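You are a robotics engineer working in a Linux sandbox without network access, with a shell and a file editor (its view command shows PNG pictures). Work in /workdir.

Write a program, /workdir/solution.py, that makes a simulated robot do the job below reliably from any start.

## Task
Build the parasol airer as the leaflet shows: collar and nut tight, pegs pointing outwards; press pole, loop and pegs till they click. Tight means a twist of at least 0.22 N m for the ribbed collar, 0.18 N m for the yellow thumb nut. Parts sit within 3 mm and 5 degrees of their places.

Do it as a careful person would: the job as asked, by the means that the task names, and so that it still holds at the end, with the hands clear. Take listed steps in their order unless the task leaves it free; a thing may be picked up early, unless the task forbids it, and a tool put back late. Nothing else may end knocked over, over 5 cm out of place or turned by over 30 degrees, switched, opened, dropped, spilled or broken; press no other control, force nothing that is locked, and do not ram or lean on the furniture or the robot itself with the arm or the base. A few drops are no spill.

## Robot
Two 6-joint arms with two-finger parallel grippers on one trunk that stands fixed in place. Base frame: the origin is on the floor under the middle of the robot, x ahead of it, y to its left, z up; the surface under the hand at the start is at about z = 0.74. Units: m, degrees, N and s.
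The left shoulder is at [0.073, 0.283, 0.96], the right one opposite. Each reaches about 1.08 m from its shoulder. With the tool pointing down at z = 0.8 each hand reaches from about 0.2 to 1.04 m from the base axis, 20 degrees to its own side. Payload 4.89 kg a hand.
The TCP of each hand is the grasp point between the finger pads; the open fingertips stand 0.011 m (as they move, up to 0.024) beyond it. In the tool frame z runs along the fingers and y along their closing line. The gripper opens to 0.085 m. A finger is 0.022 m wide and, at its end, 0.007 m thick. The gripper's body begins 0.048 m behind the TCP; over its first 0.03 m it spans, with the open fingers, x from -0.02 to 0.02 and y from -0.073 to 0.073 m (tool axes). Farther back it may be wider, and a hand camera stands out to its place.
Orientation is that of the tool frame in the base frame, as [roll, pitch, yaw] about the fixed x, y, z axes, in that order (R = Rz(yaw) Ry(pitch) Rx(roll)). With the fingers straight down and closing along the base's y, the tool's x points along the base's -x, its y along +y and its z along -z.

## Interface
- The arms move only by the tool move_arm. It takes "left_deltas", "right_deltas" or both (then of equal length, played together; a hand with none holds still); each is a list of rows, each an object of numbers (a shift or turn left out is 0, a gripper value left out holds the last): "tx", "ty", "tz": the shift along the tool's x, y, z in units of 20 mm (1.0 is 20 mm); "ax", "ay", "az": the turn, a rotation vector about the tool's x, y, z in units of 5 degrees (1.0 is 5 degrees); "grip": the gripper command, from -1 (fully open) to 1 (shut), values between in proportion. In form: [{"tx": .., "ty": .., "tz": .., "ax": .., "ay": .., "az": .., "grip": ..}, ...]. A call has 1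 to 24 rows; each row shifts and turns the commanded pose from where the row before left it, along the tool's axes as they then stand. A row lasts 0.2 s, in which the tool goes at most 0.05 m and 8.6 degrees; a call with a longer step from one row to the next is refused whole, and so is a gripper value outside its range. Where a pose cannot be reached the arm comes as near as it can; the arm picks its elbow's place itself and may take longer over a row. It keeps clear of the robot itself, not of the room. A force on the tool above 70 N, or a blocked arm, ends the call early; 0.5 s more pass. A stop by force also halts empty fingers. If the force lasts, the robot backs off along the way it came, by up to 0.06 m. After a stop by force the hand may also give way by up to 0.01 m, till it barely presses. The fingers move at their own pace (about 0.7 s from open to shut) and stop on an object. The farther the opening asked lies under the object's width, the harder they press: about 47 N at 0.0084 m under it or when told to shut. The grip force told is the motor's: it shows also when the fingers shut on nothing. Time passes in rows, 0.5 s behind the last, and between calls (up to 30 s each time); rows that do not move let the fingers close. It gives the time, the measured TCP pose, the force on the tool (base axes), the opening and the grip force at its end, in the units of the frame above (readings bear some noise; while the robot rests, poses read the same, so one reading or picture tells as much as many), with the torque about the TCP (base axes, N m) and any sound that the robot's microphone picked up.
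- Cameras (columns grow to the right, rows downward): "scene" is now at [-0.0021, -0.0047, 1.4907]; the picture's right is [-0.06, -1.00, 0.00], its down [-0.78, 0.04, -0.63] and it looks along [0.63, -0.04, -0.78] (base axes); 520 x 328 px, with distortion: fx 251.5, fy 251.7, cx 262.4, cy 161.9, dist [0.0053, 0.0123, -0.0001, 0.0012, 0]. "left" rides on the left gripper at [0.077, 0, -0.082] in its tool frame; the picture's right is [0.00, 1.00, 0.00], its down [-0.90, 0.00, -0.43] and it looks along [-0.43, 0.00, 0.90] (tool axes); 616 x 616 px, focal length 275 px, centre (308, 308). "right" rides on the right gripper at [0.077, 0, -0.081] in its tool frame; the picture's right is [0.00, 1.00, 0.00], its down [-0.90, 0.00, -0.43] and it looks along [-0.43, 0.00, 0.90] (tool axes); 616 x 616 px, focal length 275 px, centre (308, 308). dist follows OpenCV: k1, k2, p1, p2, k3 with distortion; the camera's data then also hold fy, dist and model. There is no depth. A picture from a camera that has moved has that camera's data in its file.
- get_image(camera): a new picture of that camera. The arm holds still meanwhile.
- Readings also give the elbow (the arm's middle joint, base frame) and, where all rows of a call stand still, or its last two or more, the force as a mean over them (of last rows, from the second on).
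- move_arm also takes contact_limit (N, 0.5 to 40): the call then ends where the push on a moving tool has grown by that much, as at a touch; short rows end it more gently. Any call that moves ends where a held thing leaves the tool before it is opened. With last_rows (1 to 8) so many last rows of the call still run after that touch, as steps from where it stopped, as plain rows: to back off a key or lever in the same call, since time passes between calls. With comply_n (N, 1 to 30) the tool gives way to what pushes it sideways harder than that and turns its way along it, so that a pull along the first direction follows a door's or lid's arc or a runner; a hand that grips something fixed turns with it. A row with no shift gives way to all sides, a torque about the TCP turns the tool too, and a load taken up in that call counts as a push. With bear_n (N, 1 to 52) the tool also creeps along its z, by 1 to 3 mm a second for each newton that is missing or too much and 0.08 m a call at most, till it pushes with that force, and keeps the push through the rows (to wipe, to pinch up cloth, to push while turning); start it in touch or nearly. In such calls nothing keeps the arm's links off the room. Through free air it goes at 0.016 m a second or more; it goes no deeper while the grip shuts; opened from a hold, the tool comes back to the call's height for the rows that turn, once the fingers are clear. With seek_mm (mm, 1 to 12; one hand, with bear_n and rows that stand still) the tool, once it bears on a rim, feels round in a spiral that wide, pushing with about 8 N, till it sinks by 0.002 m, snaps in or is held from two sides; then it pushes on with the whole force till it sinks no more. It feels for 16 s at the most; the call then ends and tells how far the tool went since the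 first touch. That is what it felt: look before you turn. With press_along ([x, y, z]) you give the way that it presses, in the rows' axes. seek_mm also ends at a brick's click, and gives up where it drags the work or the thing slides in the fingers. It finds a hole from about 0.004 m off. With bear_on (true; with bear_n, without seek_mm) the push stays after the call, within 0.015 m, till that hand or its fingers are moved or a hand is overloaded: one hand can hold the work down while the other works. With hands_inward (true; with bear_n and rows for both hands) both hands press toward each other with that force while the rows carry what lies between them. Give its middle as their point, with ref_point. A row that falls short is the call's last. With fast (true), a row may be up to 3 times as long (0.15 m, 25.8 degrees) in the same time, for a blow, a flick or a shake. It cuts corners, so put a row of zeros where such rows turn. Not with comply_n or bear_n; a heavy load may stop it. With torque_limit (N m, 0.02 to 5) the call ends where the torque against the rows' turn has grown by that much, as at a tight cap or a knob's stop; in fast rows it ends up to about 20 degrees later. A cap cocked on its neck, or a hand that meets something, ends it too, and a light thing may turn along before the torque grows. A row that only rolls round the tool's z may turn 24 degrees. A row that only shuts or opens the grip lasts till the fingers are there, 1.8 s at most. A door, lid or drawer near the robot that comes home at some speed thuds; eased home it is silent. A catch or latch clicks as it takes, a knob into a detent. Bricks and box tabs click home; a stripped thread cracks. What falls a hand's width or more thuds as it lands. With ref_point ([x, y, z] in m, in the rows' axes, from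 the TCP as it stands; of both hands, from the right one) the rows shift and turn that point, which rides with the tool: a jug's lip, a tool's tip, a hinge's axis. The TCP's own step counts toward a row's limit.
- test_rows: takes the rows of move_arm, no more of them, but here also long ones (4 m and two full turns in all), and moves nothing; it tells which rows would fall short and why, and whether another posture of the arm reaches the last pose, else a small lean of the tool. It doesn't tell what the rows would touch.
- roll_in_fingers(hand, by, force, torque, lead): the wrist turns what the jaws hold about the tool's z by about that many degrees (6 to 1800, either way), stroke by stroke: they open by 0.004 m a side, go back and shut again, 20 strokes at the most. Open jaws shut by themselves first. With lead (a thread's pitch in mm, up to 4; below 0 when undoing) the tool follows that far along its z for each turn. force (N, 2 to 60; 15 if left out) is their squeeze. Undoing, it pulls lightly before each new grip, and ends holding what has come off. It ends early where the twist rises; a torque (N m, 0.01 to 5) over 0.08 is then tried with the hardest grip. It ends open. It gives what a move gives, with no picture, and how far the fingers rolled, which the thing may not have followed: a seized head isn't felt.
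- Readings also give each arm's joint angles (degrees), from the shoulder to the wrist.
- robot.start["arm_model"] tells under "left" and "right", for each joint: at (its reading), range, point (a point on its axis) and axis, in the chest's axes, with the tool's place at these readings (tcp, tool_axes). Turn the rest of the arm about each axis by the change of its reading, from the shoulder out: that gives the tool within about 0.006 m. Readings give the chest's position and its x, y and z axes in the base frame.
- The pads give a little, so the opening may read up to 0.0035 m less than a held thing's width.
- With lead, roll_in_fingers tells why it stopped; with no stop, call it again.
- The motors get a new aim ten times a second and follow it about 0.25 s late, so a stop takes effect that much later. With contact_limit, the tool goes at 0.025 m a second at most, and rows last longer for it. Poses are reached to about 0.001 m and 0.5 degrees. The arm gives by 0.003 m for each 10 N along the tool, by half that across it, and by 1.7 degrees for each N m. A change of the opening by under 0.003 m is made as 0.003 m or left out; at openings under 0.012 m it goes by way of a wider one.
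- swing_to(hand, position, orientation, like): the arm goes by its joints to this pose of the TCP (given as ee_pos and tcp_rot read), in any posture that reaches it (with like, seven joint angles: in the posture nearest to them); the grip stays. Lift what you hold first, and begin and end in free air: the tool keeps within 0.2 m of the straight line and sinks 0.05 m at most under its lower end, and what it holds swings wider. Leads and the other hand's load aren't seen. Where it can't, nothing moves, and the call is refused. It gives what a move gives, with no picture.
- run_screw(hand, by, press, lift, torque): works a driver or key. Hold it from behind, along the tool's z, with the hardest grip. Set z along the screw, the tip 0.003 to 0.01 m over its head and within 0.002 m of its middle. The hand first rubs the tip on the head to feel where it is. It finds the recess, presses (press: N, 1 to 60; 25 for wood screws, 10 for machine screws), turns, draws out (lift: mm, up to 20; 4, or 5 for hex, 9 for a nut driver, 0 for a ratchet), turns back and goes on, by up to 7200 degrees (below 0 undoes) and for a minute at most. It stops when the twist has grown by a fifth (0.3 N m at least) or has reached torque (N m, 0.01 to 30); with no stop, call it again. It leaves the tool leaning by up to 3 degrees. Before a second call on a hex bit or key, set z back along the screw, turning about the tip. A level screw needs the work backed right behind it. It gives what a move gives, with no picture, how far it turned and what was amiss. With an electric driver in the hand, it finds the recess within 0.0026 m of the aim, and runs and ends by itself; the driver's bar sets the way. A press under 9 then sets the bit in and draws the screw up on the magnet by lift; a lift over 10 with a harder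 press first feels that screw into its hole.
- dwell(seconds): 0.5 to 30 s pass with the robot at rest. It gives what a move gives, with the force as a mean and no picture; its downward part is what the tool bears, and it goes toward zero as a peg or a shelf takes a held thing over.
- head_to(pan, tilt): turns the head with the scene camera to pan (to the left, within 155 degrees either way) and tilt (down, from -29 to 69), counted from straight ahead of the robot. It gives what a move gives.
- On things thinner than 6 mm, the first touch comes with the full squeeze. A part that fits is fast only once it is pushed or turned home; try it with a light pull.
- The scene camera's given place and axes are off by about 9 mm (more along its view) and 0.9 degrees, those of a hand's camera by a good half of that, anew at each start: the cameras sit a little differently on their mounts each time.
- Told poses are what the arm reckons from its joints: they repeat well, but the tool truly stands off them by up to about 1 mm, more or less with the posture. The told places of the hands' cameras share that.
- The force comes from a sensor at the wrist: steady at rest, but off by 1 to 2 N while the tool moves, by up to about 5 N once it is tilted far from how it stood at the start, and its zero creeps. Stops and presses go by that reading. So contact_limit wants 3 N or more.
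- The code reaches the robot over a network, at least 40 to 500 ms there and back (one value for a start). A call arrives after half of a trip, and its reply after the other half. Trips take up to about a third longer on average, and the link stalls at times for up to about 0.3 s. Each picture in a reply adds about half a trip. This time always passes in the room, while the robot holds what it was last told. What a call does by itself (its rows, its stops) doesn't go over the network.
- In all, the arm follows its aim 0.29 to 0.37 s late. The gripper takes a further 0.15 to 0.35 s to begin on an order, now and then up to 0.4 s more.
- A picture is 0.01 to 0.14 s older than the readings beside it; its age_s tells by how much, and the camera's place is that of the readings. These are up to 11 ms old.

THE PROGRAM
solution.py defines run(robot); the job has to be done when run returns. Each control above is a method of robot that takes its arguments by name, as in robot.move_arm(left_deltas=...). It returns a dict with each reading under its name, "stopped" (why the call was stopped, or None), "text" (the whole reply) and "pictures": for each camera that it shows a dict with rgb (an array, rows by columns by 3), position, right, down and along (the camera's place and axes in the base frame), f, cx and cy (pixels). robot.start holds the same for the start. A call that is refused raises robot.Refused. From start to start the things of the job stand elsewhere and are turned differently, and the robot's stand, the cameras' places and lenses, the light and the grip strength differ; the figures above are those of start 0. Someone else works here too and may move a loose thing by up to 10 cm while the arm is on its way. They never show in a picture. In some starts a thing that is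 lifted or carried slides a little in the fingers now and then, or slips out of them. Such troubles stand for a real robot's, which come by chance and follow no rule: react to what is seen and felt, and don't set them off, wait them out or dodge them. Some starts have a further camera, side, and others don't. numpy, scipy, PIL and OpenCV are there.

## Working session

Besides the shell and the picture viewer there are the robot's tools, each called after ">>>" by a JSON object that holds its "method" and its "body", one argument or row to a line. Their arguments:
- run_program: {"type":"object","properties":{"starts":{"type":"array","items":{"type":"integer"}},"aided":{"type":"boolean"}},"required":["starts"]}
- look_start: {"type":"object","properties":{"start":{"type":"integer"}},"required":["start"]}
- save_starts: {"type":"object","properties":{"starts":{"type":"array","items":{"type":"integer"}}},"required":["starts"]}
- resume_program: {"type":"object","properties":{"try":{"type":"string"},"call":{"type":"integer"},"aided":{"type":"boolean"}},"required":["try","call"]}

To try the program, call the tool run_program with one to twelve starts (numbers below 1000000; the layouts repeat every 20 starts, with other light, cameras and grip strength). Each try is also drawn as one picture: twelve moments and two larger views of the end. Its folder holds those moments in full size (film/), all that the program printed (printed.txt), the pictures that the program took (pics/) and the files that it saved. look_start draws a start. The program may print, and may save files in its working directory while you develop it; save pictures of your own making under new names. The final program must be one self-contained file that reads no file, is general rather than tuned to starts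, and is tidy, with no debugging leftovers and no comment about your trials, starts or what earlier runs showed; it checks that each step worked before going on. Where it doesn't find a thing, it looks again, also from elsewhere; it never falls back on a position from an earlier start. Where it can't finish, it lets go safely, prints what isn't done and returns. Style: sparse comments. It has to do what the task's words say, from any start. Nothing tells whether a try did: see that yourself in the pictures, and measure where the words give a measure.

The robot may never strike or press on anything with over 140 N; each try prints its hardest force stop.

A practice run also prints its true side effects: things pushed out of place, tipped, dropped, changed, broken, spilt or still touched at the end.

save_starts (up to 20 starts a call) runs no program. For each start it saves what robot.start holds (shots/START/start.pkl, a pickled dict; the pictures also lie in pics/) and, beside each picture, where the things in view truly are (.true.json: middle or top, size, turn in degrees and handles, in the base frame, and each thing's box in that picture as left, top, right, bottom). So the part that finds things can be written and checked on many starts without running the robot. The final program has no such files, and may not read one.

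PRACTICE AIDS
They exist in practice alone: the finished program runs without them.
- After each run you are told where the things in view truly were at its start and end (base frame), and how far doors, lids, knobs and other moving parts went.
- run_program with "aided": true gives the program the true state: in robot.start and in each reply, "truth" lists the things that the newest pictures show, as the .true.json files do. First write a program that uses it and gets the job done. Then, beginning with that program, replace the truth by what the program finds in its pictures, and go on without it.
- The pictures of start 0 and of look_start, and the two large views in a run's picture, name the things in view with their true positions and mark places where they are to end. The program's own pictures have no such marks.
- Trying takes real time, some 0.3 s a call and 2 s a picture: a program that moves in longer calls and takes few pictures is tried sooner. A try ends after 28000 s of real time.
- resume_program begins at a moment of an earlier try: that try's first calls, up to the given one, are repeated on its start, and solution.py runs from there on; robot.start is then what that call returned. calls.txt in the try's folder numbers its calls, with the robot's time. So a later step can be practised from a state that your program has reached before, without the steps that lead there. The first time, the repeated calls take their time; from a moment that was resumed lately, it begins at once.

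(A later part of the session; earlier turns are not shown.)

```bash
cd /workdir/dev; cat m1_geom.py m2_shape.py m3_parts.py
```

```text
"""Builds the parasol airer: finds each part with the hand cameras, regrips it if need be, fits it and checks it."""
import itertools

import cv2
import numpy as np
from scipy import ndimage
from scipy.spatial import ConvexHull, cKDTree
from scipy.spatial.transform import Rotation

MM = 0.001
X, Y, Z = np.eye(3)


# ---------------------------------------------------------------- poses (4 x 4 matrices)

def unit(v):
    v = np.asarray(v, float)
    return v / np.maximum(np.linalg.norm(v, axis=-1, keepdims=True), 1e-12)


def norm(v):
    return np.linalg.norm(v, axis=-1)


def frame(R=None, p=(0, 0, 0)):
    T = np.eye(4)
    if R is not None:
        T[:3, :3] = R
    T[:3, 3] = p
    return T


def shift(*p):
    return frame(None, np.ravel(p))


def rotvec(v):
    return cv2.Rodrigues(np.asarray(v, float))[0]


def turn(axis, degrees):
    return frame(rotvec(unit(axis) * np.radians(degrees)))


def inv(T):
    return frame(T[:3, :3].T, -T[:3, :3].T @ T[:3, 3])


def apply(T, P):
    return np.asarray(P) @ T[:3, :3].T + T[:3, 3]


def log_rot(R):
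    return Rotation.from_matrix(R[:3, :3]).as_rotvec()


def angle(a, b):
    return np.degrees(np.arccos(np.clip(np.sum(unit(a) * unit(b), -1), -1, 1)))


def apart(A, B):
    return norm(A[:3, 3] - B[:3, 3]), np.degrees(norm(log_rot(A[:3, :3].T @ B[:3, :3])))


def wrap(degrees, period=360):
    return (degrees + period / 2) % period - period / 2


def heading(v):
    return np.degrees(np.arctan2(v[1], v[0]))


def swing(a, b):
    """The shortest rotation that takes direction a to direction b."""
    axis = np.cross(unit(a), unit(b))
    return rotvec(unit(axis) * np.arctan2(norm(axis), unit(a) @ unit(b)))


def axes(z, y, p=(0, 0, 0)):
    z = unit(z)
    x = unit(np.cross(y, z))
    return frame(np.column_stack([x, np.cross(z, x), z]), p)


def pointing_down(p, yaw=0.0, lean=0.0):
    return shift(p) @ turn(Z, yaw) @ turn(Y, 180 - lean)


def about(T, point):
    return shift(point) @ T @ shift(-np.asarray(point))


# ---------------------------------------------------------------- the arms

class Kinematics:
    """Closed-form posture of one arm, elbow up, from the lengths in the robot's arm model."""

    def __init__(self, model, chest):
        P = np.array(model['point'])
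        across = np.array(model['axis'][1])
        flat = P - np.outer(P @ across, across)
        self.shoulder = P[0] + chest
        self.offset = (P[5] - P[0]) @ across
        self.upper, self.fore = norm(flat[3] - flat[1]), norm(flat[4] - flat[3])
        self.wrist = abs((P[6] - P[5]) @ np.array(model['axis'][5]))
        self.hand = abs((np.array(model['tcp']) - P[5]) @ np.array(model['axis'][6]))

    def solve(self, T):
        """Link points, wrist roll, wrist bend and wrist pitch at tool pose T; None if out of reach."""
        z = T[:3, 2]
        w = T[:3, 3] - self.hand * z
        d = w - self.shoulder
        r = np.hypot(d[0], d[1])
        if r < abs(self.offset) + 0.05:
            return None
        h = np.arctan2(d[1], d[0]) - np.arcsin(self.offset / r)
        ahead, across = np.array([np.cos(h), np.sin(h), 0]), np.array([-np.sin(h), np.cos(h), 0])
        u = unit(np.cross(z, across))
        p5 = w - self.wrist * u
        a, b = (p5 - self.shoulder) @ ahead, p5[2] - self.shoulder[2]
        reach = np.hypot(a, b)
        if not 0.17 < reach < self.upper + self.fore - 0.012:
            return None
        rise = np.arctan2(b, a) + np.arccos((self.upper ** 2 + reach ** 2 - self.fore ** 2) / (2 * self.upper * reach))
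        elbow = self.shoulder + self.upper * (np.cos(rise) * ahead + np.sin(rise) * Z)
        roll = np.degrees(np.arctan2(T[:3, 1] @ -u, T[:3, 1] @ np.cross(u, z)))
        return dict(elbow=elbow, p4=p5 - self.offset * across, p5=p5, w=w, roll=roll, bend=angle(z, across),
                    pitch=np.degrees(np.arctan2(u[2], u @ ahead)))

    def reaches(self, T, roll_limit=168):
        q = self.solve(T)
        return q is not None and abs(q['roll']) < roll_limit and 20 < q['bend'] < 160 and abs(q['pitch']) < 115

    def between(self, A, B):
        """The straight way from A to B as a function of its share, with its length and turn; the wrist rolls within its range."""
        tip = log_rot(swing(A[:3, 2], B[:3, 2]))
        spin = heading(((rotvec(tip) @ A[:3, :3]).T @ B[:3, :3])[:, 0])
        qa, qb = self.solve(A), self.solve(B)
        if qa and qb:
            spin += 360 * np.round((qa['roll'] - qb['roll'] - spin) / 360)

        def pose(s):
            return frame(rotvec(tip * s) @ A[:3, :3] @ rotvec(Z * np.radians(spin * s)), A[:3, 3] + s * (B[:3, 3] - A[:3, 3]))
        return pose, norm(B[:3, 3] - A[:3, 3]), np.hypot(np.degrees(norm(tip)), spin)


def eased(steps):
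    """Shares of a way that is so many full steps long, with a soft start and a softer end."""
    for n in itertools.count(1):
        k = np.arange(n)
        pace = np.minimum(np.minimum(0.45 * (k + 1), 0.12 * (n - k) ** 1.6), 1)
        if pace.sum() >= steps:
            return np.cumsum(pace) / pace.sum()


def rows_along(T, poses):
    rows = []
    for P in poses:
        D = inv(T) @ P
        rows.append(dict(zip(('tx', 'ty', 'tz', 'ax', 'ay', 'az'),
                             map(float, [*D[:3, 3] / 0.02, *np.degrees(log_rot(D)) / 5]))))
        T = P
    return rows
from m1_geom import *


# ---------------------------------------------------------------- shapes

def circle(r, n, phase=0.0):
    a = np.radians(phase) + 2 * np.pi * np.arange(n) / n
    return np.reshape(r, (-1, 1)) * np.column_stack([np.cos(a), np.sin(a)])


def hexagon(across_flats):
    return circle(across_flats / 3 ** 0.5, 6, 30)


def oblong(x0, x1, y0, y1):
    return np.array([[x0, y0], [x1, y0], [x1, y1], [x0, y1]], float)


def lifted(xy, z):
    return np.column_stack([xy, np.full(len(xy), z)])


class Shape:
    """A union of convex solids, with samples of the edges that a camera sees on it. Built in mm, kept in m."""
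    SIDES = 12

    def __init__(self, spacing=2.0, shrink=0.4):
        self.spacing, self.shrink = spacing, shrink * MM
        self.corners, self.planes = [], []
        self.edges, self.rounds, self.skin = [np.zeros((0, 13))], [np.zeros((0, 7))], [np.zeros((0, 6))]

    def outline(self, poly, z, up, T=np.eye(4), hole=False):
        for a, b in zip(poly, np.roll(poly, -1, 0)):
            out = unit([b[1] - a[1], a[0] - b[0], 0]) * (-1 if hole else 1)
            self.edge([*a, z], [*b, z], up * Z, out, T, hole)
        return self

    def edge(self, a, b, n1, n2, T, hole=False):
        a, b = apply(T, [a, b])
        n = max(1, round(norm(b - a) / self.spacing))
        P = a + np.outer((np.arange(n) + 0.5) / n, b - a)
        self.edges.append(np.column_stack([P * MM, np.tile([*unit(b - a), *T[:3, :3] @ n1, *T[:3, :3] @ n2, hole], (n, 1))]))

    def rim(self, r, z, up, T=np.eye(4), hole=False):
        n = max(12, round(6.3 * r / self.spacing))
        return self.outline(circle(r / np.cos(np.pi / n), n), z, up, T, hole)

    def solid(self, poly, z0, z1, T=np.eye(4)):
        along = unit(np.roll(poly, -1, 0) - poly)
        N = np.vstack([lifted(along @ [[0, -1], [1, 0]], 0), Z, -Z]) @ T[:3, :3].T
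        on = apply(T, np.vstack([lifted(poly, z0), [*poly[0], z1], [*poly[0], z0]])) * MM
        planes = np.column_stack([N, -np.sum(N * on, 1)])
        self.planes.append(planes[np.arange(self.SIDES + 2) % len(planes)])
        self.corners.append(apply(T, np.vstack([lifted(poly, z0), lifted(poly, z1)])) * MM)

        def ticks(a, b):
            return np.linspace(a, b, int(np.max(np.abs(b - a)) / self.spacing) + 2)
        for a, b, n in zip(poly, np.roll(poly, -1, 0), N):
            P = np.vstack([lifted(ticks(a, b)[:-1], z) for z in ticks(z0, z1)])
            self.skin.append(np.column_stack([apply(T, P) * MM, np.tile(n, (len(P), 1))]))
        grid = np.stack(np.meshgrid(*map(ticks, poly.min(0), poly.max(0))), -1).reshape(-1, 2)
        for z, n in ((z1, N[-2]), (z0, N[-1])):
            P = apply(T, lifted(grid, z)) * MM
            P = P[(P @ planes[:, :3].T + planes[:, 3]).max(1) < 1e-6]
            self.skin.append(np.column_stack([P, np.tile(n, (len(P), 1))]))
        return self

    def prism(self, poly, z0, z1, T=np.eye(4)):
        poly = np.array(poly, float)
        poly = poly[ConvexHull(poly).vertices]
        N = lifted(unit(np.roll(poly, -1, 0) - poly) @ [[0, -1], [1, 0]], 0)
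        for p, n1, n2 in zip(poly, np.roll(N, 1, 0), N):
            self.edge([*p, z0], [*p, z1], n1, n2, T)
        return self.solid(poly, z0, z1, T).outline(poly, z1, 1, T).outline(poly, z0, -1, T)

    def box(self, x0, x1, y0, y1, z0, z1, T=np.eye(4)):
        return self.prism(oblong(x0, x1, y0, y1), z0, z1, T)

    def flank(self, r, z0, z1, T=np.eye(4)):
        n = max(1, round((z1 - z0) / self.spacing))
        P = apply(T, np.outer(z0 + (z1 - z0) * (np.arange(n) + 0.5) / n, Z))
        self.rounds.append(np.column_stack([P * MM, np.tile([*T[:3, 2], r * MM], (n, 1))]))
        return self

    def rod(self, r, z0, z1, T=np.eye(4)):
        return self.solid(circle(r, self.SIDES), z0, z1, T).flank(r, z0, z1, T).rim(r, z1, 1, T).rim(r, z0, -1, T)

    def wall(self, r0, r1, z0, z1, n=12):
        inner, outer = circle(r0 / np.cos(np.pi / n), n), circle(r1, n)
        for k in range(n):
            self.solid(np.array([inner[k - 1], outer[k - 1], outer[k], inner[k]]), z0, z1)
        return self.rim(r0, z1, 1, hole=True).rim(r0, z0, -1, hole=True)

    def tube(self, r0, r1, z0, z1, n=12):
        return self.wall(r0, r1, z0, z1, n).flank(r1, z0, z1).rim(r1, z1, 1).rim(r1, z0, -1)

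    def done(self):
        self.planes = np.array(self.planes)
        self.centres = np.array([c.mean(0) for c in self.corners])
        self.radii = np.array([norm(c - c.mean(0)).max() for c in self.corners])
        self.edges, self.rounds, self.skin = map(np.vstack, (self.edges, self.rounds, self.skin))
        P, n1, n2 = self.edges[:, :3], self.edges[:, 6:9], self.edges[:, 9:12]
        bare = [self.distance(P + 0.6 * MM * a - 0.3 * MM * b) > 0 for a, b in ((n1, n2), (n2, n1))]
        self.edges = self.edges[np.where(self.edges[:, 12] > 0, bare[0] | bare[1], bare[0] & bare[1]), :12]
        self.skin = self.skin[self.distance(self.skin[:, :3] + 0.5 * MM * self.skin[:, 3:]) > 0]
        self.points = self.skin[:, :3]
        corners = np.vstack(self.corners)
        self.hull = corners[ConvexHull(corners).vertices]
        self.middle = (corners.min(0) + corners.max(0)) / 2
        self.radius = norm(corners - self.middle).max()
        return self

    def distance(self, P):
        """Signed distance of points from the shape; outside it is never too large."""
        flat = self.planes.reshape(-1, 4).astype(np.float32)
        d = flat[:, :3] @ P.T.astype(np.float32) + flat[:, 3:]
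        return d.reshape(*self.planes.shape[:2], -1).max(1).min(0)

    def hides(self, P, eye, shrink=0.4 * MM):
        """Whether the shape lies between each point and the eye (all in the shape's frame)."""
        hidden = np.zeros(len(P), bool)
        if not len(P):
            return hidden
        ray = P - eye
        to = self.centres - eye
        off = np.sum(to ** 2, 1)[:, None] - np.maximum(to @ unit(ray).T, 0) ** 2
        k, i = np.nonzero(off < self.radii[:, None] ** 2)
        planes = self.planes[k]
        start = (self.planes[..., :3] @ eye + self.planes[..., 3] + shrink)[k]
        rate = np.einsum('nsj,nj->ns', planes[..., :3], ray[i])
        t = -start / np.where(np.abs(rate) < 1e-12, 1e-12, rate)
        enter = np.where(rate <= -1e-12, t, 0).max(1)
        leave = np.where(rate > -1e-12, t, 1).min(1)
        hidden[i[enter < np.minimum(leave, 1)]] = True
        return hidden

    def contour(self, eye):
        """Edge points that face the eye, their directions, and the way out of the shape at those on its outline."""
        P, t, n1, n2 = np.split(self.edges, 4, 1)
        look = unit(eye - P)
        f1, f2 = np.sum(n1 * look, 1), np.sum(n2 * look, 1)
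        rim = (f1 > 0) != (f2 > 0)
        keep = rim | ((np.minimum(f1, f2) > 0.15) & (np.sum(n1 * n2, 1) < 0.7))
        c, axis, r = self.rounds[:, :3], self.rounds[:, 3:6], self.rounds[:, 6:]
        to = eye - c - np.sum((eye - c) * axis, 1, keepdims=True) * axis
        s = np.minimum(r / np.maximum(norm(to)[:, None], 1e-9), 1)
        side = np.cross(axis, unit(to)) * np.sqrt(1 - s * s)
        out = np.vstack([unit(to) * s + side, unit(to) * s - side])
        return (np.vstack([P[keep], np.tile(c, (2, 1)) + np.tile(r, (2, 1)) * out]), np.vstack([t[keep], axis, axis]),
                np.vstack([((n1 + n2) * rim[:, None])[keep], out]))
from m2_shape import *


# ---------------------------------------------------------------- the kit (mm; z is up when a part is fitted)

SIDEWAYS = frame(np.column_stack([Y, Z, X]))


def knob(r_hole, r, height, spacing):
    return Shape(spacing).tube(r_hole, r, 0, height).done()


def make_hub():
    s = Shape(1.8).rod(28.7, 0, 21.5).outline(hexagon(16.6), 21.5, 1, hole=True).outline(hexagon(16.6), 0, -1, hole=True)
    for k in range(6):
        s.outline(oblong(13.8, 24.7, -3.8, 3.8), 21.5, 1, turn(Z, 60 * k), hole=True)
    return s.done()


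def make_loop():
    s = Shape(1.5).rod(8.7, 0, 15).rim(4.6, 0, -1, hole=True)
    for k in range(16):
        T = shift(0, 0, 29.5) @ turn(Y, 22.5 * k) @ shift(14.4, 0, 0)
        s.solid(circle(2.9, 8), -3.2, 3.2, T).flank(2.9, -2.4, 2.4, T)
    return s.done()


def make_arm():
    tip = shift(108, 0, 0)
    s = Shape().box(-5, 108, -5, 5, 0, 11.5).rod(7, 0, 11.5, tip).rod(3, 11.5, 21, tip)
    return s.prism([(-5, 0), (5, 0), (5, -15.5), (3.6, -17), (-3.6, -17), (-5, -15.5)], -3.5, 3.5, turn(X, 90)).done()


def make_peg():
    s = Shape().rod(6.8, 0, 12).rim(3.2, 12, 1, hole=True).rim(3.2, 0, -1, hole=True)
    s.box(4, 22.5, -3.9, 3.9, 2.8, 12).box(18.8, 21.2, -1.2, 1.2, -33, 2.8)
    for side in (1, -1):
        for leg in ([(15, -5.8), (12.4, -5.3), (0.5, -42), (7.2, -36)],
                    [(0.5, -42), (7.2, -36), (7.2, -52.4), (2.7, -63), (0.5, -63)]):
            s.prism(np.array(leg) * [side, 1], 13.7, 26.3, SIDEWAYS)
    return s.done()


def make_racks():
    """What is fixed on the board, about the middle of the foot."""
    s = Shape(3)
    for x in (-30.8, -9, 67.6):
        s.box(x, x + 10, 162, 371.4, 0, 18.8)
    s.box(-105.7, -93.8, 145.4, 384, 62, 71.2).box(-105.7, -93.8, 145.4, 153, 0, 62).box(-105.7, -93.8, 376.4, 384, 0, 62)
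    for k in range(6):
        s.rod(2.9, 71.2, 83.6, shift(-99.7, 169.6 + 38 * k, 0))
    for y, x in itertools.product((-14, 66), (-187, -152)):
        s.solid(oblong(x, x + 9, y, y + 10), 0, 20)
    s.rod(2.8, 0, 10, shift(-75, -168, 0))
    s.rod(24, 0, 10, shift(-100, -345, 0)).rod(20, 10, 14, shift(-100, -345, 0))
    s.rod(15, 0, 7.5, shift(-168, -250, 0)).rod(3.2, 7.5, 15, shift(-168, -250, 0))
    return s.done()


SHAPES = dict(
    foot=Shape(3).rod(73.6, 0, 17).rod(20.4, 17, 47.4).outline(hexagon(16), 47.4, 1, turn(Z, 30), hole=True).done(),
    dish=Shape(3).tube(67.6, 71.2, 0, 18, 24).wall(21.6, 68.5, 0, 2.5).done(),
    gasket=knob(21.6, 28.7, 4, 2),
    collar=knob(21.6, 28.7, 15.2, 2),
    pole=Shape(2.5).prism(hexagon(16), 0, 160).rod(13.2, 130.3, 136.3).rod(3.6, 160, 205.3).done(),
    hub=make_hub(),
    arm=make_arm(),
    disc=Shape().rod(28.5, 0, 8.8).rim(4.5, 8.8, 1, hole=True).rim(4.5, 0, -1, hole=True).done(),
    nut=Shape(1.5).rod(14.3, 0, 14).rim(4, 14, 1, hole=True).rim(4, 0, -1, hole=True).done(),
    loop=make_loop(),
    peg=make_peg(),
    racks=make_racks(),
    leaflet=Shape(7).box(0, 3, -210, 210, 0, 310, turn(Y, 28.5)).solid(oblong(0, 130, -210, 210), 0, 2).done(),
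    board=Shape(6).box(-203.4, 123.6, -388.3, 388.3, -9, 0).done(),
)


# ---------------------------------------------------------------- the gripper

OPEN = 0.085
GRIPPERS = {}


def fingertip(gap):
    """How far the fingertips stand beyond the tool point at this opening."""
    return np.sqrt(0.0575 ** 2 - (0.037 - (0.0854 - gap) / 2) ** 2) - 0.033


def gripper(gap):
    key = round(gap / MM)
    if key not in GRIPPERS:
        g, tip = key / 2, fingertip(key * MM) / MM
        crank = np.arcsin(37 / 57.5) - np.arcsin((g - 5.7) / 57.5) - 0.13
        y, z = 30.6 + 31.8 * np.cos(crank), -83 + 31.8 * np.sin(crank)
        s = Shape(5, -0.8)
        for side in (1, -1):
            for half, poly in ((11, oblong(g, g + 6.6, tip - 37.5, tip)),
                               (9.5, [(g + 6, tip - 5), (g + 11.5, tip - 6), (g + 13.5, tip - 38), (g + 6, tip - 38)]),
                               (16, [(g + 1, tip - 38), (g + 14, tip - 37), (g + 28, tip - 47), (g + 28, tip - 55), (g, tip - 48)]),
                               (20, [(g, tip - 46), (g + 29, tip - 50), (y + 8, z + 3), (y + 5, z - 7), (6, -80)])):
                s.prism(np.array(poly) * [side, 1], -half, half, SIDEWAYS)
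        s.prism([(-18, -48), (18, -48), (41, -80), (41, -104), (-41, -104), (-41, -80)], -20, 20, SIDEWAYS)
        s.rod(41, -170, -100).box(-62, -30, -22, 22, -130, -84)
        GRIPPERS[key] = s.done()
    return GRIPPERS[key]


def pad_edges(gap):
    """The edges that a hand's own camera sees on its open finger pads."""
    s, g = Shape(0.7).solid(oblong(-1, 1, -1, 1), -1, 1), gap / MM / 2
    for a, b in (((-10.65, g, -22), (-10.65, g, 6)), ((-7, g, 12.1), (7, g, 12.1)), ((11, g + 1.5, 8.9), (11, g + 5.5, 8.9)),
                 ((11, g + 1.45, -22), (11, g + 1.45, 7)), ((11, g + 2, -25.05), (11, g + 5.5, -25.05))):
        for side in (1, -1):
            s.edge(np.array(a) * [1, side, 1], np.array(b) * [1, side, 1], X, -X, np.eye(4))
    return s.done()


CAMERA_HOUSING = Shape(6).box(35, 104, -23, 23, -125, -70).done()
```

```bash
cd /workdir/dev; cat m4_see.py m5_find.py
```

```text
from m3_parts import *


# ---------------------------------------------------------------- pictures

class Thing:
    def __init__(self, kind, pose, shape=None):
        self.kind, self.pose, self.shape = kind, pose, shape or SHAPES[kind]
        self.support, self.seen = 0.0, 0

    @property
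    def middle(self):
        return apply(self.pose, self.shape.middle)

    def at(self, pose):
        return Thing(self.kind, pose, self.shape)

    def distance(self, P):
        return self.shape.distance(apply(inv(self.pose), P))


def ramp(v, low, high):
    return np.clip((v - low) / (high - low), 0, 1)


def camera_axes(picture):
    u, _, vt = np.linalg.svd(np.column_stack([picture['right'], picture['down'], picture['along']]))
    return u @ vt


class View:
    """A picture, the pose that it was taken from, and the robot's own parts that stood in it."""

    def __init__(self, picture, pose, blockers=()):
        self.rgb, self.f = np.ascontiguousarray(picture['rgb']), picture['f']
        self.centre = np.array([picture['cx'], picture['cy']]) - 0.5
        self.pose, self.blockers = pose, list(blockers)
        self.maps, self.grey = {}, None

    @property
    def eye(self):
        return self.pose[:3, 3]

    def project(self, P):
        q = (P - self.eye) @ self.pose[:3, :3]
        return q[..., :2] / np.maximum(q[..., 2:], 0.005) * self.f + self.centre

    def rays(self, uv):
        return unit(lifted((uv - self.centre) / self.f, 1)) @ self.pose[:3, :3].T

    def shows(self, P, blockers=()):
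        uv = self.project(P)
        seen = np.all((uv > 4) & (uv < np.array(self.rgb.shape[1::-1]) - 5), 1) & ((P - self.eye) @ self.pose[:3, 2] > 0.03)
        if not seen.any():
            return seen
        middle = P[seen].mean(0)
        spread, ray = norm(P[seen] - middle).max(), middle - self.eye
        for thing in [*self.blockers, *blockers]:
            to = thing.middle - self.eye
            if norm(to - np.clip(to @ ray / (ray @ ray), 0, 1) * ray) < thing.shape.radius + spread:
                back = inv(thing.pose)
                seen[seen] = ~thing.shape.hides(apply(back, P[seen]), apply(back, self.eye), thing.shape.shrink)
        return seen

    def covered(self, things, grow=1):
        mask = np.zeros(self.rgb.shape[:2], np.uint8)
        for thing in things:
            for corners in thing.shape.corners:
                P = apply(thing.pose, corners)
                if np.max((P - self.eye) @ self.pose[:3, 2]) > 0.01:
                    cv2.fillConvexPoly(mask, cv2.convexHull(np.int32(np.clip(self.project(P), -9000, 9000) + 0.5)), 1)
        return cv2.dilate(mask, np.ones((2 * grow + 1,) * 2, np.uint8)) > 0

    def onto(self, image, z, x0, y0, size, cell, border=0):
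        """The image as it falls on a level plane; rows run along x, columns along y."""
        R = self.pose[:3, :3].T
        K = np.array([[self.f, 0, self.centre[0]], [0, self.f, self.centre[1]], [0, 0, 1]])
        H = K @ np.column_stack([R[:, 1] * cell, R[:, 0] * cell, R @ ([x0, y0, z] - self.eye)])
        return cv2.warpPerspective(image, H, size[::-1], flags=cv2.INTER_LINEAR | cv2.WARP_INVERSE_MAP, borderValue=border)


def sample(image, uv):
    uv = uv.astype(np.float32)
    return cv2.remap(image, uv[..., 0], uv[..., 1], cv2.INTER_LINEAR, borderMode=cv2.BORDER_REPLICATE).astype(np.float32)


# ---------------------------------------------------------------- fitting shapes to edges

STEP = 0.7


def probe(view, thing, blockers, spread, pivot, limit):
    """Edge strength across the thing's outline in a view, and how each sample moves with the thing's pose."""
    eye = apply(inv(thing.pose), view.eye)
    P, along, out = thing.shape.contour(eye)
    keep = np.flatnonzero(view.shows(apply(thing.pose, P), blockers))
    stride = len(keep) // (2 * limit) + 1
    keep = keep[::stride]
    keep = keep[~thing.shape.hides(P[keep], eye)]
    R = thing.pose[:3, :3].T
    P, along, out = apply(thing.pose, P[keep]), along[keep] @ R, out[keep] @ R
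    uv = view.project(P)
    d = view.project(P + 1e-4 * along) - uv
    depth = (P - view.eye) @ view.pose[:3, 2]
    weight = np.minimum(norm(d) * depth / (1e-4 * view.f), 1) * np.where(norm(out) > 0, 1, 0.4) * stride
    d = unit(d)
    n = d @ [[0, 1], [-1, 0]]
    n *= np.where(np.sum((view.project(P + 1e-4 * out) - uv) * n, 1) < 0, -1, 1)[:, None]
    G = np.column_stack([n * view.f, -np.sum(n * (uv - view.centre), 1)]) @ view.pose[:3, :3].T / depth[:, None]
    J = np.column_stack([G, np.cross(P - pivot, G)]) @ spread
    return view, uv, n, d, J, weight, norm(out) > 0


def edge_peaks(probed, half, colour):
    view, uv, n, d, _, _, outline = probed
    line = uv[:, None] + n[:, None] * (STEP * np.arange(-half - 2, half + 3))[:, None]
    a, b, c = (sample(view.rgb, line + k * d[:, None]) for k in (-1.2, 0, 1.2))
    mean = (a + b + c) / 3
    across = norm(mean[:, 2:] - mean[:, :-2])
    lo, mid, hi = across[:, :-2], across[:, 1:-1], across[:, 2:]
    clean = np.maximum(mid - 0.6 * norm(c - a)[:, 2:-2] - 3, 0)
    strength = clean / (clean + 14) * ((mid > lo) & (mid >= hi))
    if colour:
        inside = sample(colour_map(view, colour), line[:, 2:-2] - 1.6 * n[:, None]) / 255
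        strength *= np.where(outline[:, None], 0.3 + 0.7 * inside, 1)
    place = STEP * (np.arange(-half, half + 1) + 0.5 * np.clip((lo - hi) / np.minimum(lo - 2 * mid + hi, -1e-6), -1, 1))
    return strength, place


def slack(mm, degrees, basis=np.eye(4)):
    """A pose's uncertainty: shifts and turns, each one number or three along the axes of basis."""
    return np.kron(np.eye(2), basis[:3, :3]) * np.r_[np.ones(3) * mm * MM, np.radians(np.ones(3) * degrees)]


def fit(views, thing, spread, blockers=(), colour=None, pivot=None, searches=2, limit=250):
    """The thing, moved within its uncertainty until its edges lie on those in the views."""
    pivot = thing.middle if pivot is None else pivot
    random = np.random.default_rng(0)
    x, width, found = np.zeros(6), np.ones(6), thing.at(thing.pose)

    def moved(x):
        v = spread @ x
        return thing.at(shift(v[:3]) @ about(frame(rotvec(v[3:])), pivot) @ thing.pose)

    for stage in range(searches + 2):
        probes = [probe(v, found, blockers, spread, pivot + spread[:3] @ x, limit) for v in views]
        probes = [p for p in probes if len(p[1]) > 3]
        if not probes:
            return thing.at(thing.pose)
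        J, weight = (np.concatenate([p[k] for p in probes]) for k in (4, 5))
        doubt = np.sqrt(np.mean(np.sum((J * width) ** 2, 1)))
        half = int(np.clip(2.6 * doubt / STEP, 5, 60)) if stage < searches else 4
        strength, place = map(np.vstack, zip(*(edge_peaks(p, half, colour) for p in probes)))
        if stage < searches:
            few = slice(None, None, len(J) // 300 + 1)
            x, width = x + shake(strength[few], J[few] / STEP, weight[few], x, width, random), width * 0.4
        else:
            dx = np.zeros(6)
            for scale in (1.4, 0.9, 0.6):
                miss = place - (J @ dx)[:, None]
                best = np.arange(len(J)), np.argmax(strength / (1 + (miss / scale) ** 2), 1)
                w = weight * strength[best] / (1 + (miss[best] / scale) ** 2) ** 2 * min(1, 150 / weight.sum())
                dx += np.linalg.solve(J.T @ (J * w[:, None]) + np.eye(6), J.T @ (w * miss[best]) - x - dx)
            x = x + dx
        found = moved(x)
    found.seen = weight.sum()
    found.support = np.sum(weight * strength[best] * np.exp(-0.5 * (miss[best] / 0.8) ** 2)) / found.seen
    return found


def shake(strength, J, weight, x, width, random):
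    """A random search for the small change of pose that puts most samples on edges."""
    half = strength.shape[1] // 2
    mean, cov = np.zeros(6), np.diag(width)
    start = np.arange(len(J))[:, None] * strength.shape[1]
    for _ in range(5):
        blur = np.clip(0.7 * np.sqrt(np.mean(np.sum((J @ cov) ** 2, 1))), 1.5, 6)
        span = np.arange(-int(blur), int(blur) + 1)
        soft = ndimage.grey_dilation(strength, structure=-0.8 * (span[None] / blur) ** 2) * weight[:, None]
        tries = mean + np.vstack([np.zeros(6), random.standard_normal((250, 6)) @ cov.T])
        at = np.clip(J @ tries.T + half + 0.5, 0, 2 * half).astype(int)
        score = soft.ravel()[start + at].sum(0) / weight.sum() - 0.003 * np.sum((tries + x) ** 2, 1)
        order = np.argsort(-score)[:16]
        mean = tries[order[:4]].mean(0)
        cov = np.linalg.cholesky(np.cov(tries[order].T) + 0.08 * cov @ cov.T)
    return tries[order[0]]


def place_on_fingers(picture, mount, pads):
    """The camera's mount, shifted so that the finger pads lie where the picture shows them."""
    view = View(picture, mount)
    tries = [fit([view], pads.at(shift(k * 8 * MM * mount[:3, 2])), slack((4, 4, 5), 0.01, mount), searches=3) for k in (-1, 0, 1)]
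    return inv(max(tries, key=lambda t: t.support).pose) @ mount


def calibrate(views, own, pads, fixtures):
    """The change of a camera's mount and the move of the fixtures that make all its views agree; own is in tool axes."""
    poses, centre = [v.pose for v in (own, *views)], fixtures[0].pose[:3, 3]
    x, prior = np.zeros(10), np.eye(10) * 0.01 ** -2
    for scale in (4, 3, 2, 1.5, 1, 1, 0.7, 0.7, None):
        change, move = frame(rotvec(x[3:6]), x[:3]), shift(x[6:9]) @ about(frame(rotvec(Z * x[9])), centre)
        for view, pose in zip((own, *views), poses):
            view.pose = pose @ change
        if scale is None:
            return change, move
        H, g, things = prior.copy(), -prior @ x, [t.at(move @ t.pose) for t in fixtures]
        for view, thing in [(own, pads), *itertools.product(views, things)]:
            fixed = view is not own
            probed = probe(view, thing, [t for t in things if fixed and t is not thing], np.eye(6), view.eye, 600)
            if len(probed[1]) > 3:
                strength, place = edge_peaks(probed, int(3 * scale) + 3, None)
                best = np.arange(len(place)), np.argmax(strength / (1 + (place / scale) ** 2), 1)
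                w = probed[5] * strength[best] / (1 + (place[best] / scale) ** 2) ** 2 * (1 if fixed else 12)
                (G, spin), R = np.split(probed[4], 2, 1), view.pose[:3, :3]
                J = np.column_stack([-G @ R, -spin @ R, G * fixed, (spin + np.cross(view.eye - centre, G))[:, 2] * fixed])
                H, g = H + J.T @ (J * w[:, None]), g + J.T @ (w * place[best])
        x += np.linalg.solve(H, g)


# ---------------------------------------------------------------- colours

def grey_of(view, board):
    """The colour of the grey board in this picture."""
    P = apply(board.pose, board.shape.points[board.shape.skin[:, 5] > 0.9])
    P = P[view.shows(P)]
    if len(P) > 200:
        pixels = sample(view.rgb, view.project(P)[None])[0]
        level = pixels.mean(1)
        pixels = pixels[(np.ptp(pixels, axis=1) < 0.45 * level) & (level > 60) & (level < 225) & (pixels[:, 0] < 1.15 * pixels[:, 2])]
        if len(pixels) > 100:
            return np.median(pixels, 0)
    return np.array([150.0, 152.0, 160.0])


def colour_map(view, colour):
    """How surely each pixel has this colour, from 0 to 255."""
    if colour not in view.maps:
        raw = cv2.GaussianBlur(view.rgb, (0, 0), 0.6).astype(np.float32)
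        gain = np.float32(1 / view.grey)
        clipped = ramp(raw.min(2, keepdims=True), 215, 250)
        r, g, b = cv2.split(raw * (gain * (1 - clipped) + gain.mean() * clipped))
        level = (r + g + b) / 3
        scale = np.maximum(level, 0.45)
        pink = ramp(((r + b) / 2 - g) / scale, 0.015, 0.06) * ramp((r - g) / scale, 0.02, 0.08) * ramp(level, 0.2, 0.3)
        pale = ramp(-np.abs((r - b) / scale - 0.06), -0.24, -0.15) * (1 - pink)
        if colour == 'pink':
            sure = pink
        elif colour == 'blue':
            sure = ramp((b - r) / scale, 0.13, 0.25) * ramp((g - r) / scale, 0.05, 0.15)
        elif colour == 'yellow':
            sure = ramp((g - b) / scale - np.maximum(r - g, 0) / scale, 0.22, 0.4)
        elif colour == 'black':
            sure = ramp(-level, -0.5, -0.35)
        elif colour == 'white':
            ground = cv2.blur(cv2.morphologyEx(cv2.blur(level, (3, 3)), cv2.MORPH_OPEN, np.ones((27, 27), np.uint8)), (9, 9))
            sure = pale * ramp(level / np.clip(ground, 0.62, 1.1), 1.1, 1.3)
        else:
            ground = cv2.medianBlur(np.uint8(np.clip(level * 100, 0, 255)), 61) / np.float32(100)
            sure = pale * ramp(np.abs(level / np.maximum(ground, 0.5) - 1), 0.08, 0.25)
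        view.maps[colour] = np.uint8(255 * sure)
    return view.maps[colour]
from m4_see import *


# ---------------------------------------------------------------- finding loose parts

COLOURS = dict(dish='blue', hub='blue', disc='blue', gasket='black', collar='white', loop='white', arm='white',
               nut='yellow', peg='pink', pole='metal')
TINTS = ('blue', 'yellow', 'pink')
ROUND = ('dish', 'gasket', 'collar', 'disc', 'nut')


class Volume:
    """How well the views agree that each cell of a box has a colour; -1 where something known fills it."""
    CELL = 2 * MM

    def __init__(self, views, colour, low, high, known, floor):
        self.low, size = low, tuple(np.ceil((high - low) / self.CELL).astype(int))
        images = []
        for view in views:
            yes = colour_map(view, colour)
            unsure = colour_map(view, 'white' if colour in TINTS else 'pink')
            image = np.dstack([yes, 255 - np.maximum(yes, np.uint8(0.8 * unsure))])
            image[view.covered([*view.blockers, *known])] = 0
            images.append(image)
        self.value = np.zeros(size, np.float32)
        for k in range(size[2]):
            yes, no = sum(view.onto(image, low[2] + k * self.CELL, *low[:2], size[:2], self.CELL).astype(np.float32)
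                          for view, image in zip(views, images)).transpose(2, 0, 1) / 255
            self.value[..., k] = (yes + 0.25) / (yes + 3 * no + 0.7)
        self.value[..., low[2] + self.CELL * np.arange(size[2]) < floor - 2 * MM] = -1
        for thing in known:
            skin = thing.shape.skin
            P = np.vstack([skin[:, :3] - depth * MM * skin[:, 3:] for depth in (2, 4, 6)])
            self.value.flat[self.index(apply(thing.pose, P[thing.shape.distance(P) < -1.5 * MM]))] = -1
        self.value[[0, -1]] = self.value[:, [0, -1]] = self.value[..., -1] = 0

    def index(self, P):
        cells = ((P - np.float32(self.low)) / np.float32(self.CELL) + 0.5).astype(np.int32)
        return np.ravel_multi_index((cells[..., 0], cells[..., 1], cells[..., 2]), self.value.shape, mode='clip')

    def at(self, P):
        return self.value.ravel()[self.index(P)]


def resting(shape):
    """The ways that a shape lies on a level top, as poses over the origin, and how likely each is."""
    hull, centre, faces = ConvexHull(shape.hull), shape.points.mean(0), {}
    for corners, plane in zip(shape.hull[hull.simplices], hull.equations):
        faces.setdefault(tuple(np.round(plane, 4)), []).append(corners)
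    poses, odds = [], []
    for plane, triangles in faces.items():
        R = swing(plane[:3], -Z)
        base = ConvexHull(((np.vstack(triangles) - centre) @ R.T)[:, :2], qhull_options='QJ')
        if base.equations[:, 2].max() < 1.5 * MM:
            poses.append(frame(R, -R @ centre - Z * (np.dot(plane[:3], centre) + plane[3])))
            odds.append(base.volume)
    return np.array(poses), np.array(odds) / sum(odds)


def guesses(volume, kind, level, random, count):
    """Poses in which the part fills the coloured cells and has none about it, best first."""
    shape = SHAPES[kind]
    seeds = np.argwhere(volume.value > 0.72) * volume.CELL + volume.low
    if len(seeds) < 8:
        return []
    skin = np.float32(shape.skin[random.choice(len(shape.skin), 110, replace=False)])
    P, N = skin[:, :3] - np.float32(shape.middle), skin[:, 3:]
    around = shape.distance(skin[:, :3] + 4.5 * MM * N) > 3 * MM
    both = np.vstack([P - np.float32(0.5 * MM) * N, (P + np.float32(4.5 * MM) * N)[around]])

    def score(R, p):
        up = R[:, 2] @ N.T
        value = volume.at(both @ R.transpose(0, 2, 1) + p[:, None])
        on, off = value[:, :len(P)], np.maximum(value[:, len(P):], 0)
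        w = np.clip(up, 0, 1) ** 2 + (0.35 if COLOURS[kind] in TINTS else 0.01)
        sides = (up[:, around] > -0.5) * (1.3 - np.abs(up[:, around]))
        return (on * w).sum(1) / w.sum(1) - 0.6 * (off * sides).sum(1) / sides.sum(1) + 2 * np.minimum(on, 0).mean(1)

    n = 16000
    rests, odds = resting(shape)
    rest = rests[random.choice(len(rests), n, p=odds)]
    R = Rotation.from_rotvec(np.outer(random.uniform(-np.pi, np.pi, n), Z)).as_matrix() @ rest[:, :3, :3]
    R[:n // 4] = Rotation.random(n // 4, random).as_matrix()
    p = seeds[random.integers(len(seeds), size=n)] - np.einsum('nij,nj->ni', R, P[random.integers(len(P), size=n)])
    p[n // 2:, 2] = level + apply(np.eye(4), rest[n // 2:, :3, :3] @ shape.middle + rest[n // 2:, :3, 3])[:, 2]
    R, p = np.float32(R), np.float32(p)
    best = np.concatenate([score(R[k:k + 2000], p[k:k + 2000]) for k in range(0, n, 2000)])
    for keep, step in ((2000, 4), (900, 3), (400, 2), (200, 1)):
        order = fairly(best, p)[:keep]
        R, p, best = R[order], p[order], best[order]
        for _ in range(14):
            some = random.random((keep, 6)) < 0.5
            change = random.standard_normal((keep, 6)) * some * step * MM
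            spin = change[:, 3:] / np.maximum(np.sqrt(np.sum(P.var(0)) - P.var(0)), 8 * MM)
            R2, p2 = np.float32(R @ Rotation.from_rotvec(spin).as_matrix()), np.float32(p + change[:, :3])
            new = score(R2, p2)
            better = new > best
            R[better], p[better], best[better] = R2[better], p2[better], new[better]
    found = []
    for k in fairly(best, p):
        thing = Thing(kind, frame(Rotation.from_matrix(R[k]).as_matrix(), p[k]) @ shift(-shape.middle))
        thing.fill = best[k]
        if best[k] > 0.15 and len(found) < count and all(unlike(thing, other) > 2.2 * MM for other in found):
            found.append(thing)
    return found


def fairly(score, p):
    """An order by score in which a crowded place does not push the other places out."""
    order = np.argsort(-score)
    place = np.unique(np.floor(p[order, :2] / 0.03) @ [1, 1000], return_inverse=True)[1]
    by_place = np.argsort(place, kind='stable')
    rank = np.empty(len(order))
    rank[by_place] = np.arange(len(order)) - np.searchsorted(place[by_place], place[by_place])
    return order[np.argsort(0.06 * np.log1p(rank) - score[order])]


def unlike(a, b):
    """How far a's outer corners lie from b's body, in the mean of the worse half."""
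    gaps = np.maximum(b.distance(apply(a.pose, a.shape.points[::len(a.shape.points) // 60])), 0)
    return np.sort(gaps)[-15:].mean()


def overlap(a, b):
    if norm(a.middle - b.middle) > a.shape.radius + b.shape.radius:
        return 0
    skin = a.shape.skin[::len(a.shape.skin) // 200]
    return np.mean(b.distance(apply(a.pose, skin[:, :3] - 1.2 * MM * skin[:, 3:])) < -0.3 * MM)


def judge(views, thing, blockers):
    """Rates a fitted thing by its edges and by the colour of the faces that show."""
    skin = thing.shape.skin[::len(thing.shape.skin) // 120]
    P, N = apply(thing.pose, skin[:, :3]), skin[:, 3:] @ thing.pose[:3, :3].T
    colour, values = COLOURS[thing.kind], [np.zeros(1)]
    for view in views:
        seen = (np.sum(N * unit(view.eye - P), 1) > 0.25) & (N[:, 2] > (-1 if colour in TINTS else 0.5))
        seen[seen] = view.shows(P[seen] + MM * N[seen], [*blockers, thing])
        if seen.any():
            uv = view.project(P[seen])[None]
            value = sample(colour_map(view, colour), uv)
            values.append(np.maximum(value, 0.6 * sample(colour_map(view, 'white'), uv) * (colour in TINTS))[0] / 255)
    thing.tint = np.concatenate(values).mean()
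    thing.merit = thing.support * thing.seen / (thing.seen + 25) * (0.35 + 0.65 * thing.tint)
    return thing


def settle(views, thing, blockers, mm=2.5, degrees=8, searches=2, limit=120):
    """A loose part fitted to the views from a rough pose."""
    size = np.ptp(thing.shape.hull, axis=0)
    turns = np.minimum(degrees, degrees * 0.05 / np.sqrt(size @ size - size ** 2))
    colour = COLOURS[thing.kind] if COLOURS[thing.kind] == 'pink' else None
    return judge(views, fit(views, thing, slack(mm, turns, thing.pose), blockers, colour, searches=searches, limit=limit), blockers)


def look_alikes(kind):
    """Changes of pose that leave a part's outline much as it is."""
    if kind == 'arm':
        return [about(turn(Z, end) @ turn(X, roll), (0.055, 0, 0.00575)) for end in (0, 180) for roll in (0, 90, 180, 270)]
    if kind == 'peg':
        return [about(turn(Z, roll), (0.02, 0, 0)) for roll in (0, 35, -35, 90, 180, 270)]
    if kind == 'loop':
        return [about(turn(Y, spin), (0, 0, 0.0295)) for spin in range(0, 360, 40)]
    if kind == 'pole':
        return [about(turn(X, end), SHAPES[kind].middle) @ turn(Z, roll) for end in (0, 180) for roll in (0, 20, 40)]
    return [turn(Z, spin) for spin in ((0, 20, 40) if kind == 'hub' else (0,))]


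def polish(views, thing, others, level):
    """The best of a part's look-alike poses."""
    def worth(t):
        sunk = max(0, level - 10.5 * MM - apply(t.pose, t.shape.hull)[:, 2].min()) / MM
        return t.seen * (t.support - 0.15) * (0.35 + 0.65 * t.tint) * (1 - 0.02 * sunk - 3 * max([overlap(t, o) for o in others]))
    wide = (5, 1.2, 1.2) if thing.kind == 'arm' else 2
    for _ in range(2):
        tries = [settle(views, thing.at(thing.pose @ T), others, wide, 7, limit=400) for T in look_alikes(thing.kind)]
        thing = max(tries, key=worth)
        if thing is tries[0]:
            break
    return thing


def racked(kind, board):
    """The poses that the racks hold parts of a kind in."""
    places = dict(arm=[shift(-0.015, 0.177 + 0.037 * k, 0.0188) for k in range(6)],
                  peg=[shift(-0.0997, 0.1696 + 0.038 * k, 0.0714) @ turn(Z, 180) for k in range(6)],
                  pole=[shift(-0.165, 0.1, 0.02) @ turn(X, 90) @ turn(Z, 30)],
                  gasket=[shift(-0.1, -0.345, 0.01)], disc=[shift(-0.168, -0.25, 0.0075)])
    return [Thing(kind, board.pose @ T) for T in places.get(kind, [])]


def find(views, kind, count, low, high, known, board):
    """Up to count parts of a kind in the box from low to high."""
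    random, found = np.random.default_rng(len(known)), []
    level = board.pose[2, 3]
    for attempt in range(5):
        others, before = known + found, len(found)
        if attempt == 0:
            fits = [settle(views, t, others, 1, 3) for t in racked(kind, board) if np.all((low < t.middle) & (t.middle < high))]
            fits = [t for t in fits if t.merit > 0.3 and t.tint > 0.55]
        else:
            volume = Volume(views, COLOURS[kind], low, high, others, level - 9 * MM)
            fits = [settle(views, g, others) for g in guesses(volume, kind, level, random, 6 + 4 * (count - len(found)))]
        for thing in sorted(fits, key=lambda t: -t.merit):
            if thing.merit > 0.2 and len(found) < count and all(overlap(thing, t) < 0.12 for t in known + found):
                thing = polish(views, thing, known + found, level) if attempt else thing
                if thing.merit > 0.27 and all(overlap(thing, t) < 0.06 for t in known + found):
                    found.append(thing)
        if len(found) == count or (len(found) == before and attempt > 1):
            break
    return found


def find_board(view, level):
    """The board's rough pose from a wide picture: a grey oblong on the wooden top, with the white foot on it."""
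    cell, low, size = 5 * MM, (0.1, -0.9), (230, 360)
    r, g, b = cv2.split(view.onto(view.rgb, level, *low, size, cell).astype(np.float32))
    bright = (r + g + b) / 3 + 1
    wood = ramp((r - b) / bright, 0.15, 0.35)
    grey, white = (1 - wood) * ramp(bright, 40, 80), (1 - wood) * ramp(bright - cv2.blur(bright, (45, 45)), 10, 50)
    xy = lifted((np.indices((181, 181)).reshape(2, -1).T - 90) * cell, -4 * MM)
    best = (-np.inf, None)
    for yaw in range(-15, 16, 3):
        P = apply(turn(Z, -yaw), xy)
        out, far = SHAPES['board'].distance(P), norm(P[:, :2])
        total = 0
        for image, plus, minus in ((grey - wood, out < 0, (out > 0) & (out < 0.03)), (0.6 * white, far < 0.065, (far > 0.09) & (far < 0.11))):
            kernel = np.float32(plus / plus.sum() - minus / minus.sum()).reshape(181, 181)
            total = total + cv2.filter2D(image, -1, kernel, borderType=cv2.BORDER_CONSTANT)
        at = np.unravel_index(np.argmax(total), size)
        best = max(best, (total[at], shift(*np.array(at) * cell + low, level) @ turn(Z, yaw)), key=lambda pair: pair[0])
    return best


def find_leaflet(views, board, known):
    starts = [Thing('leaflet', board.pose @ shift(0.185, y, -0.008)) for y in np.linspace(-0.15, 0.15, 7)]
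    fits = [fit(views, t, slack((22, 22, 0.1), (0.01, 0.01, 6)), known, pivot=t.pose[:3, 3], searches=3, limit=80) for t in starts]
    best = max(fits, key=lambda t: t.support)
    return fit(views, best, slack((8, 8, 0.1), (0.01, 0.01, 2)), known, pivot=best.pose[:3, 3], limit=150)
```

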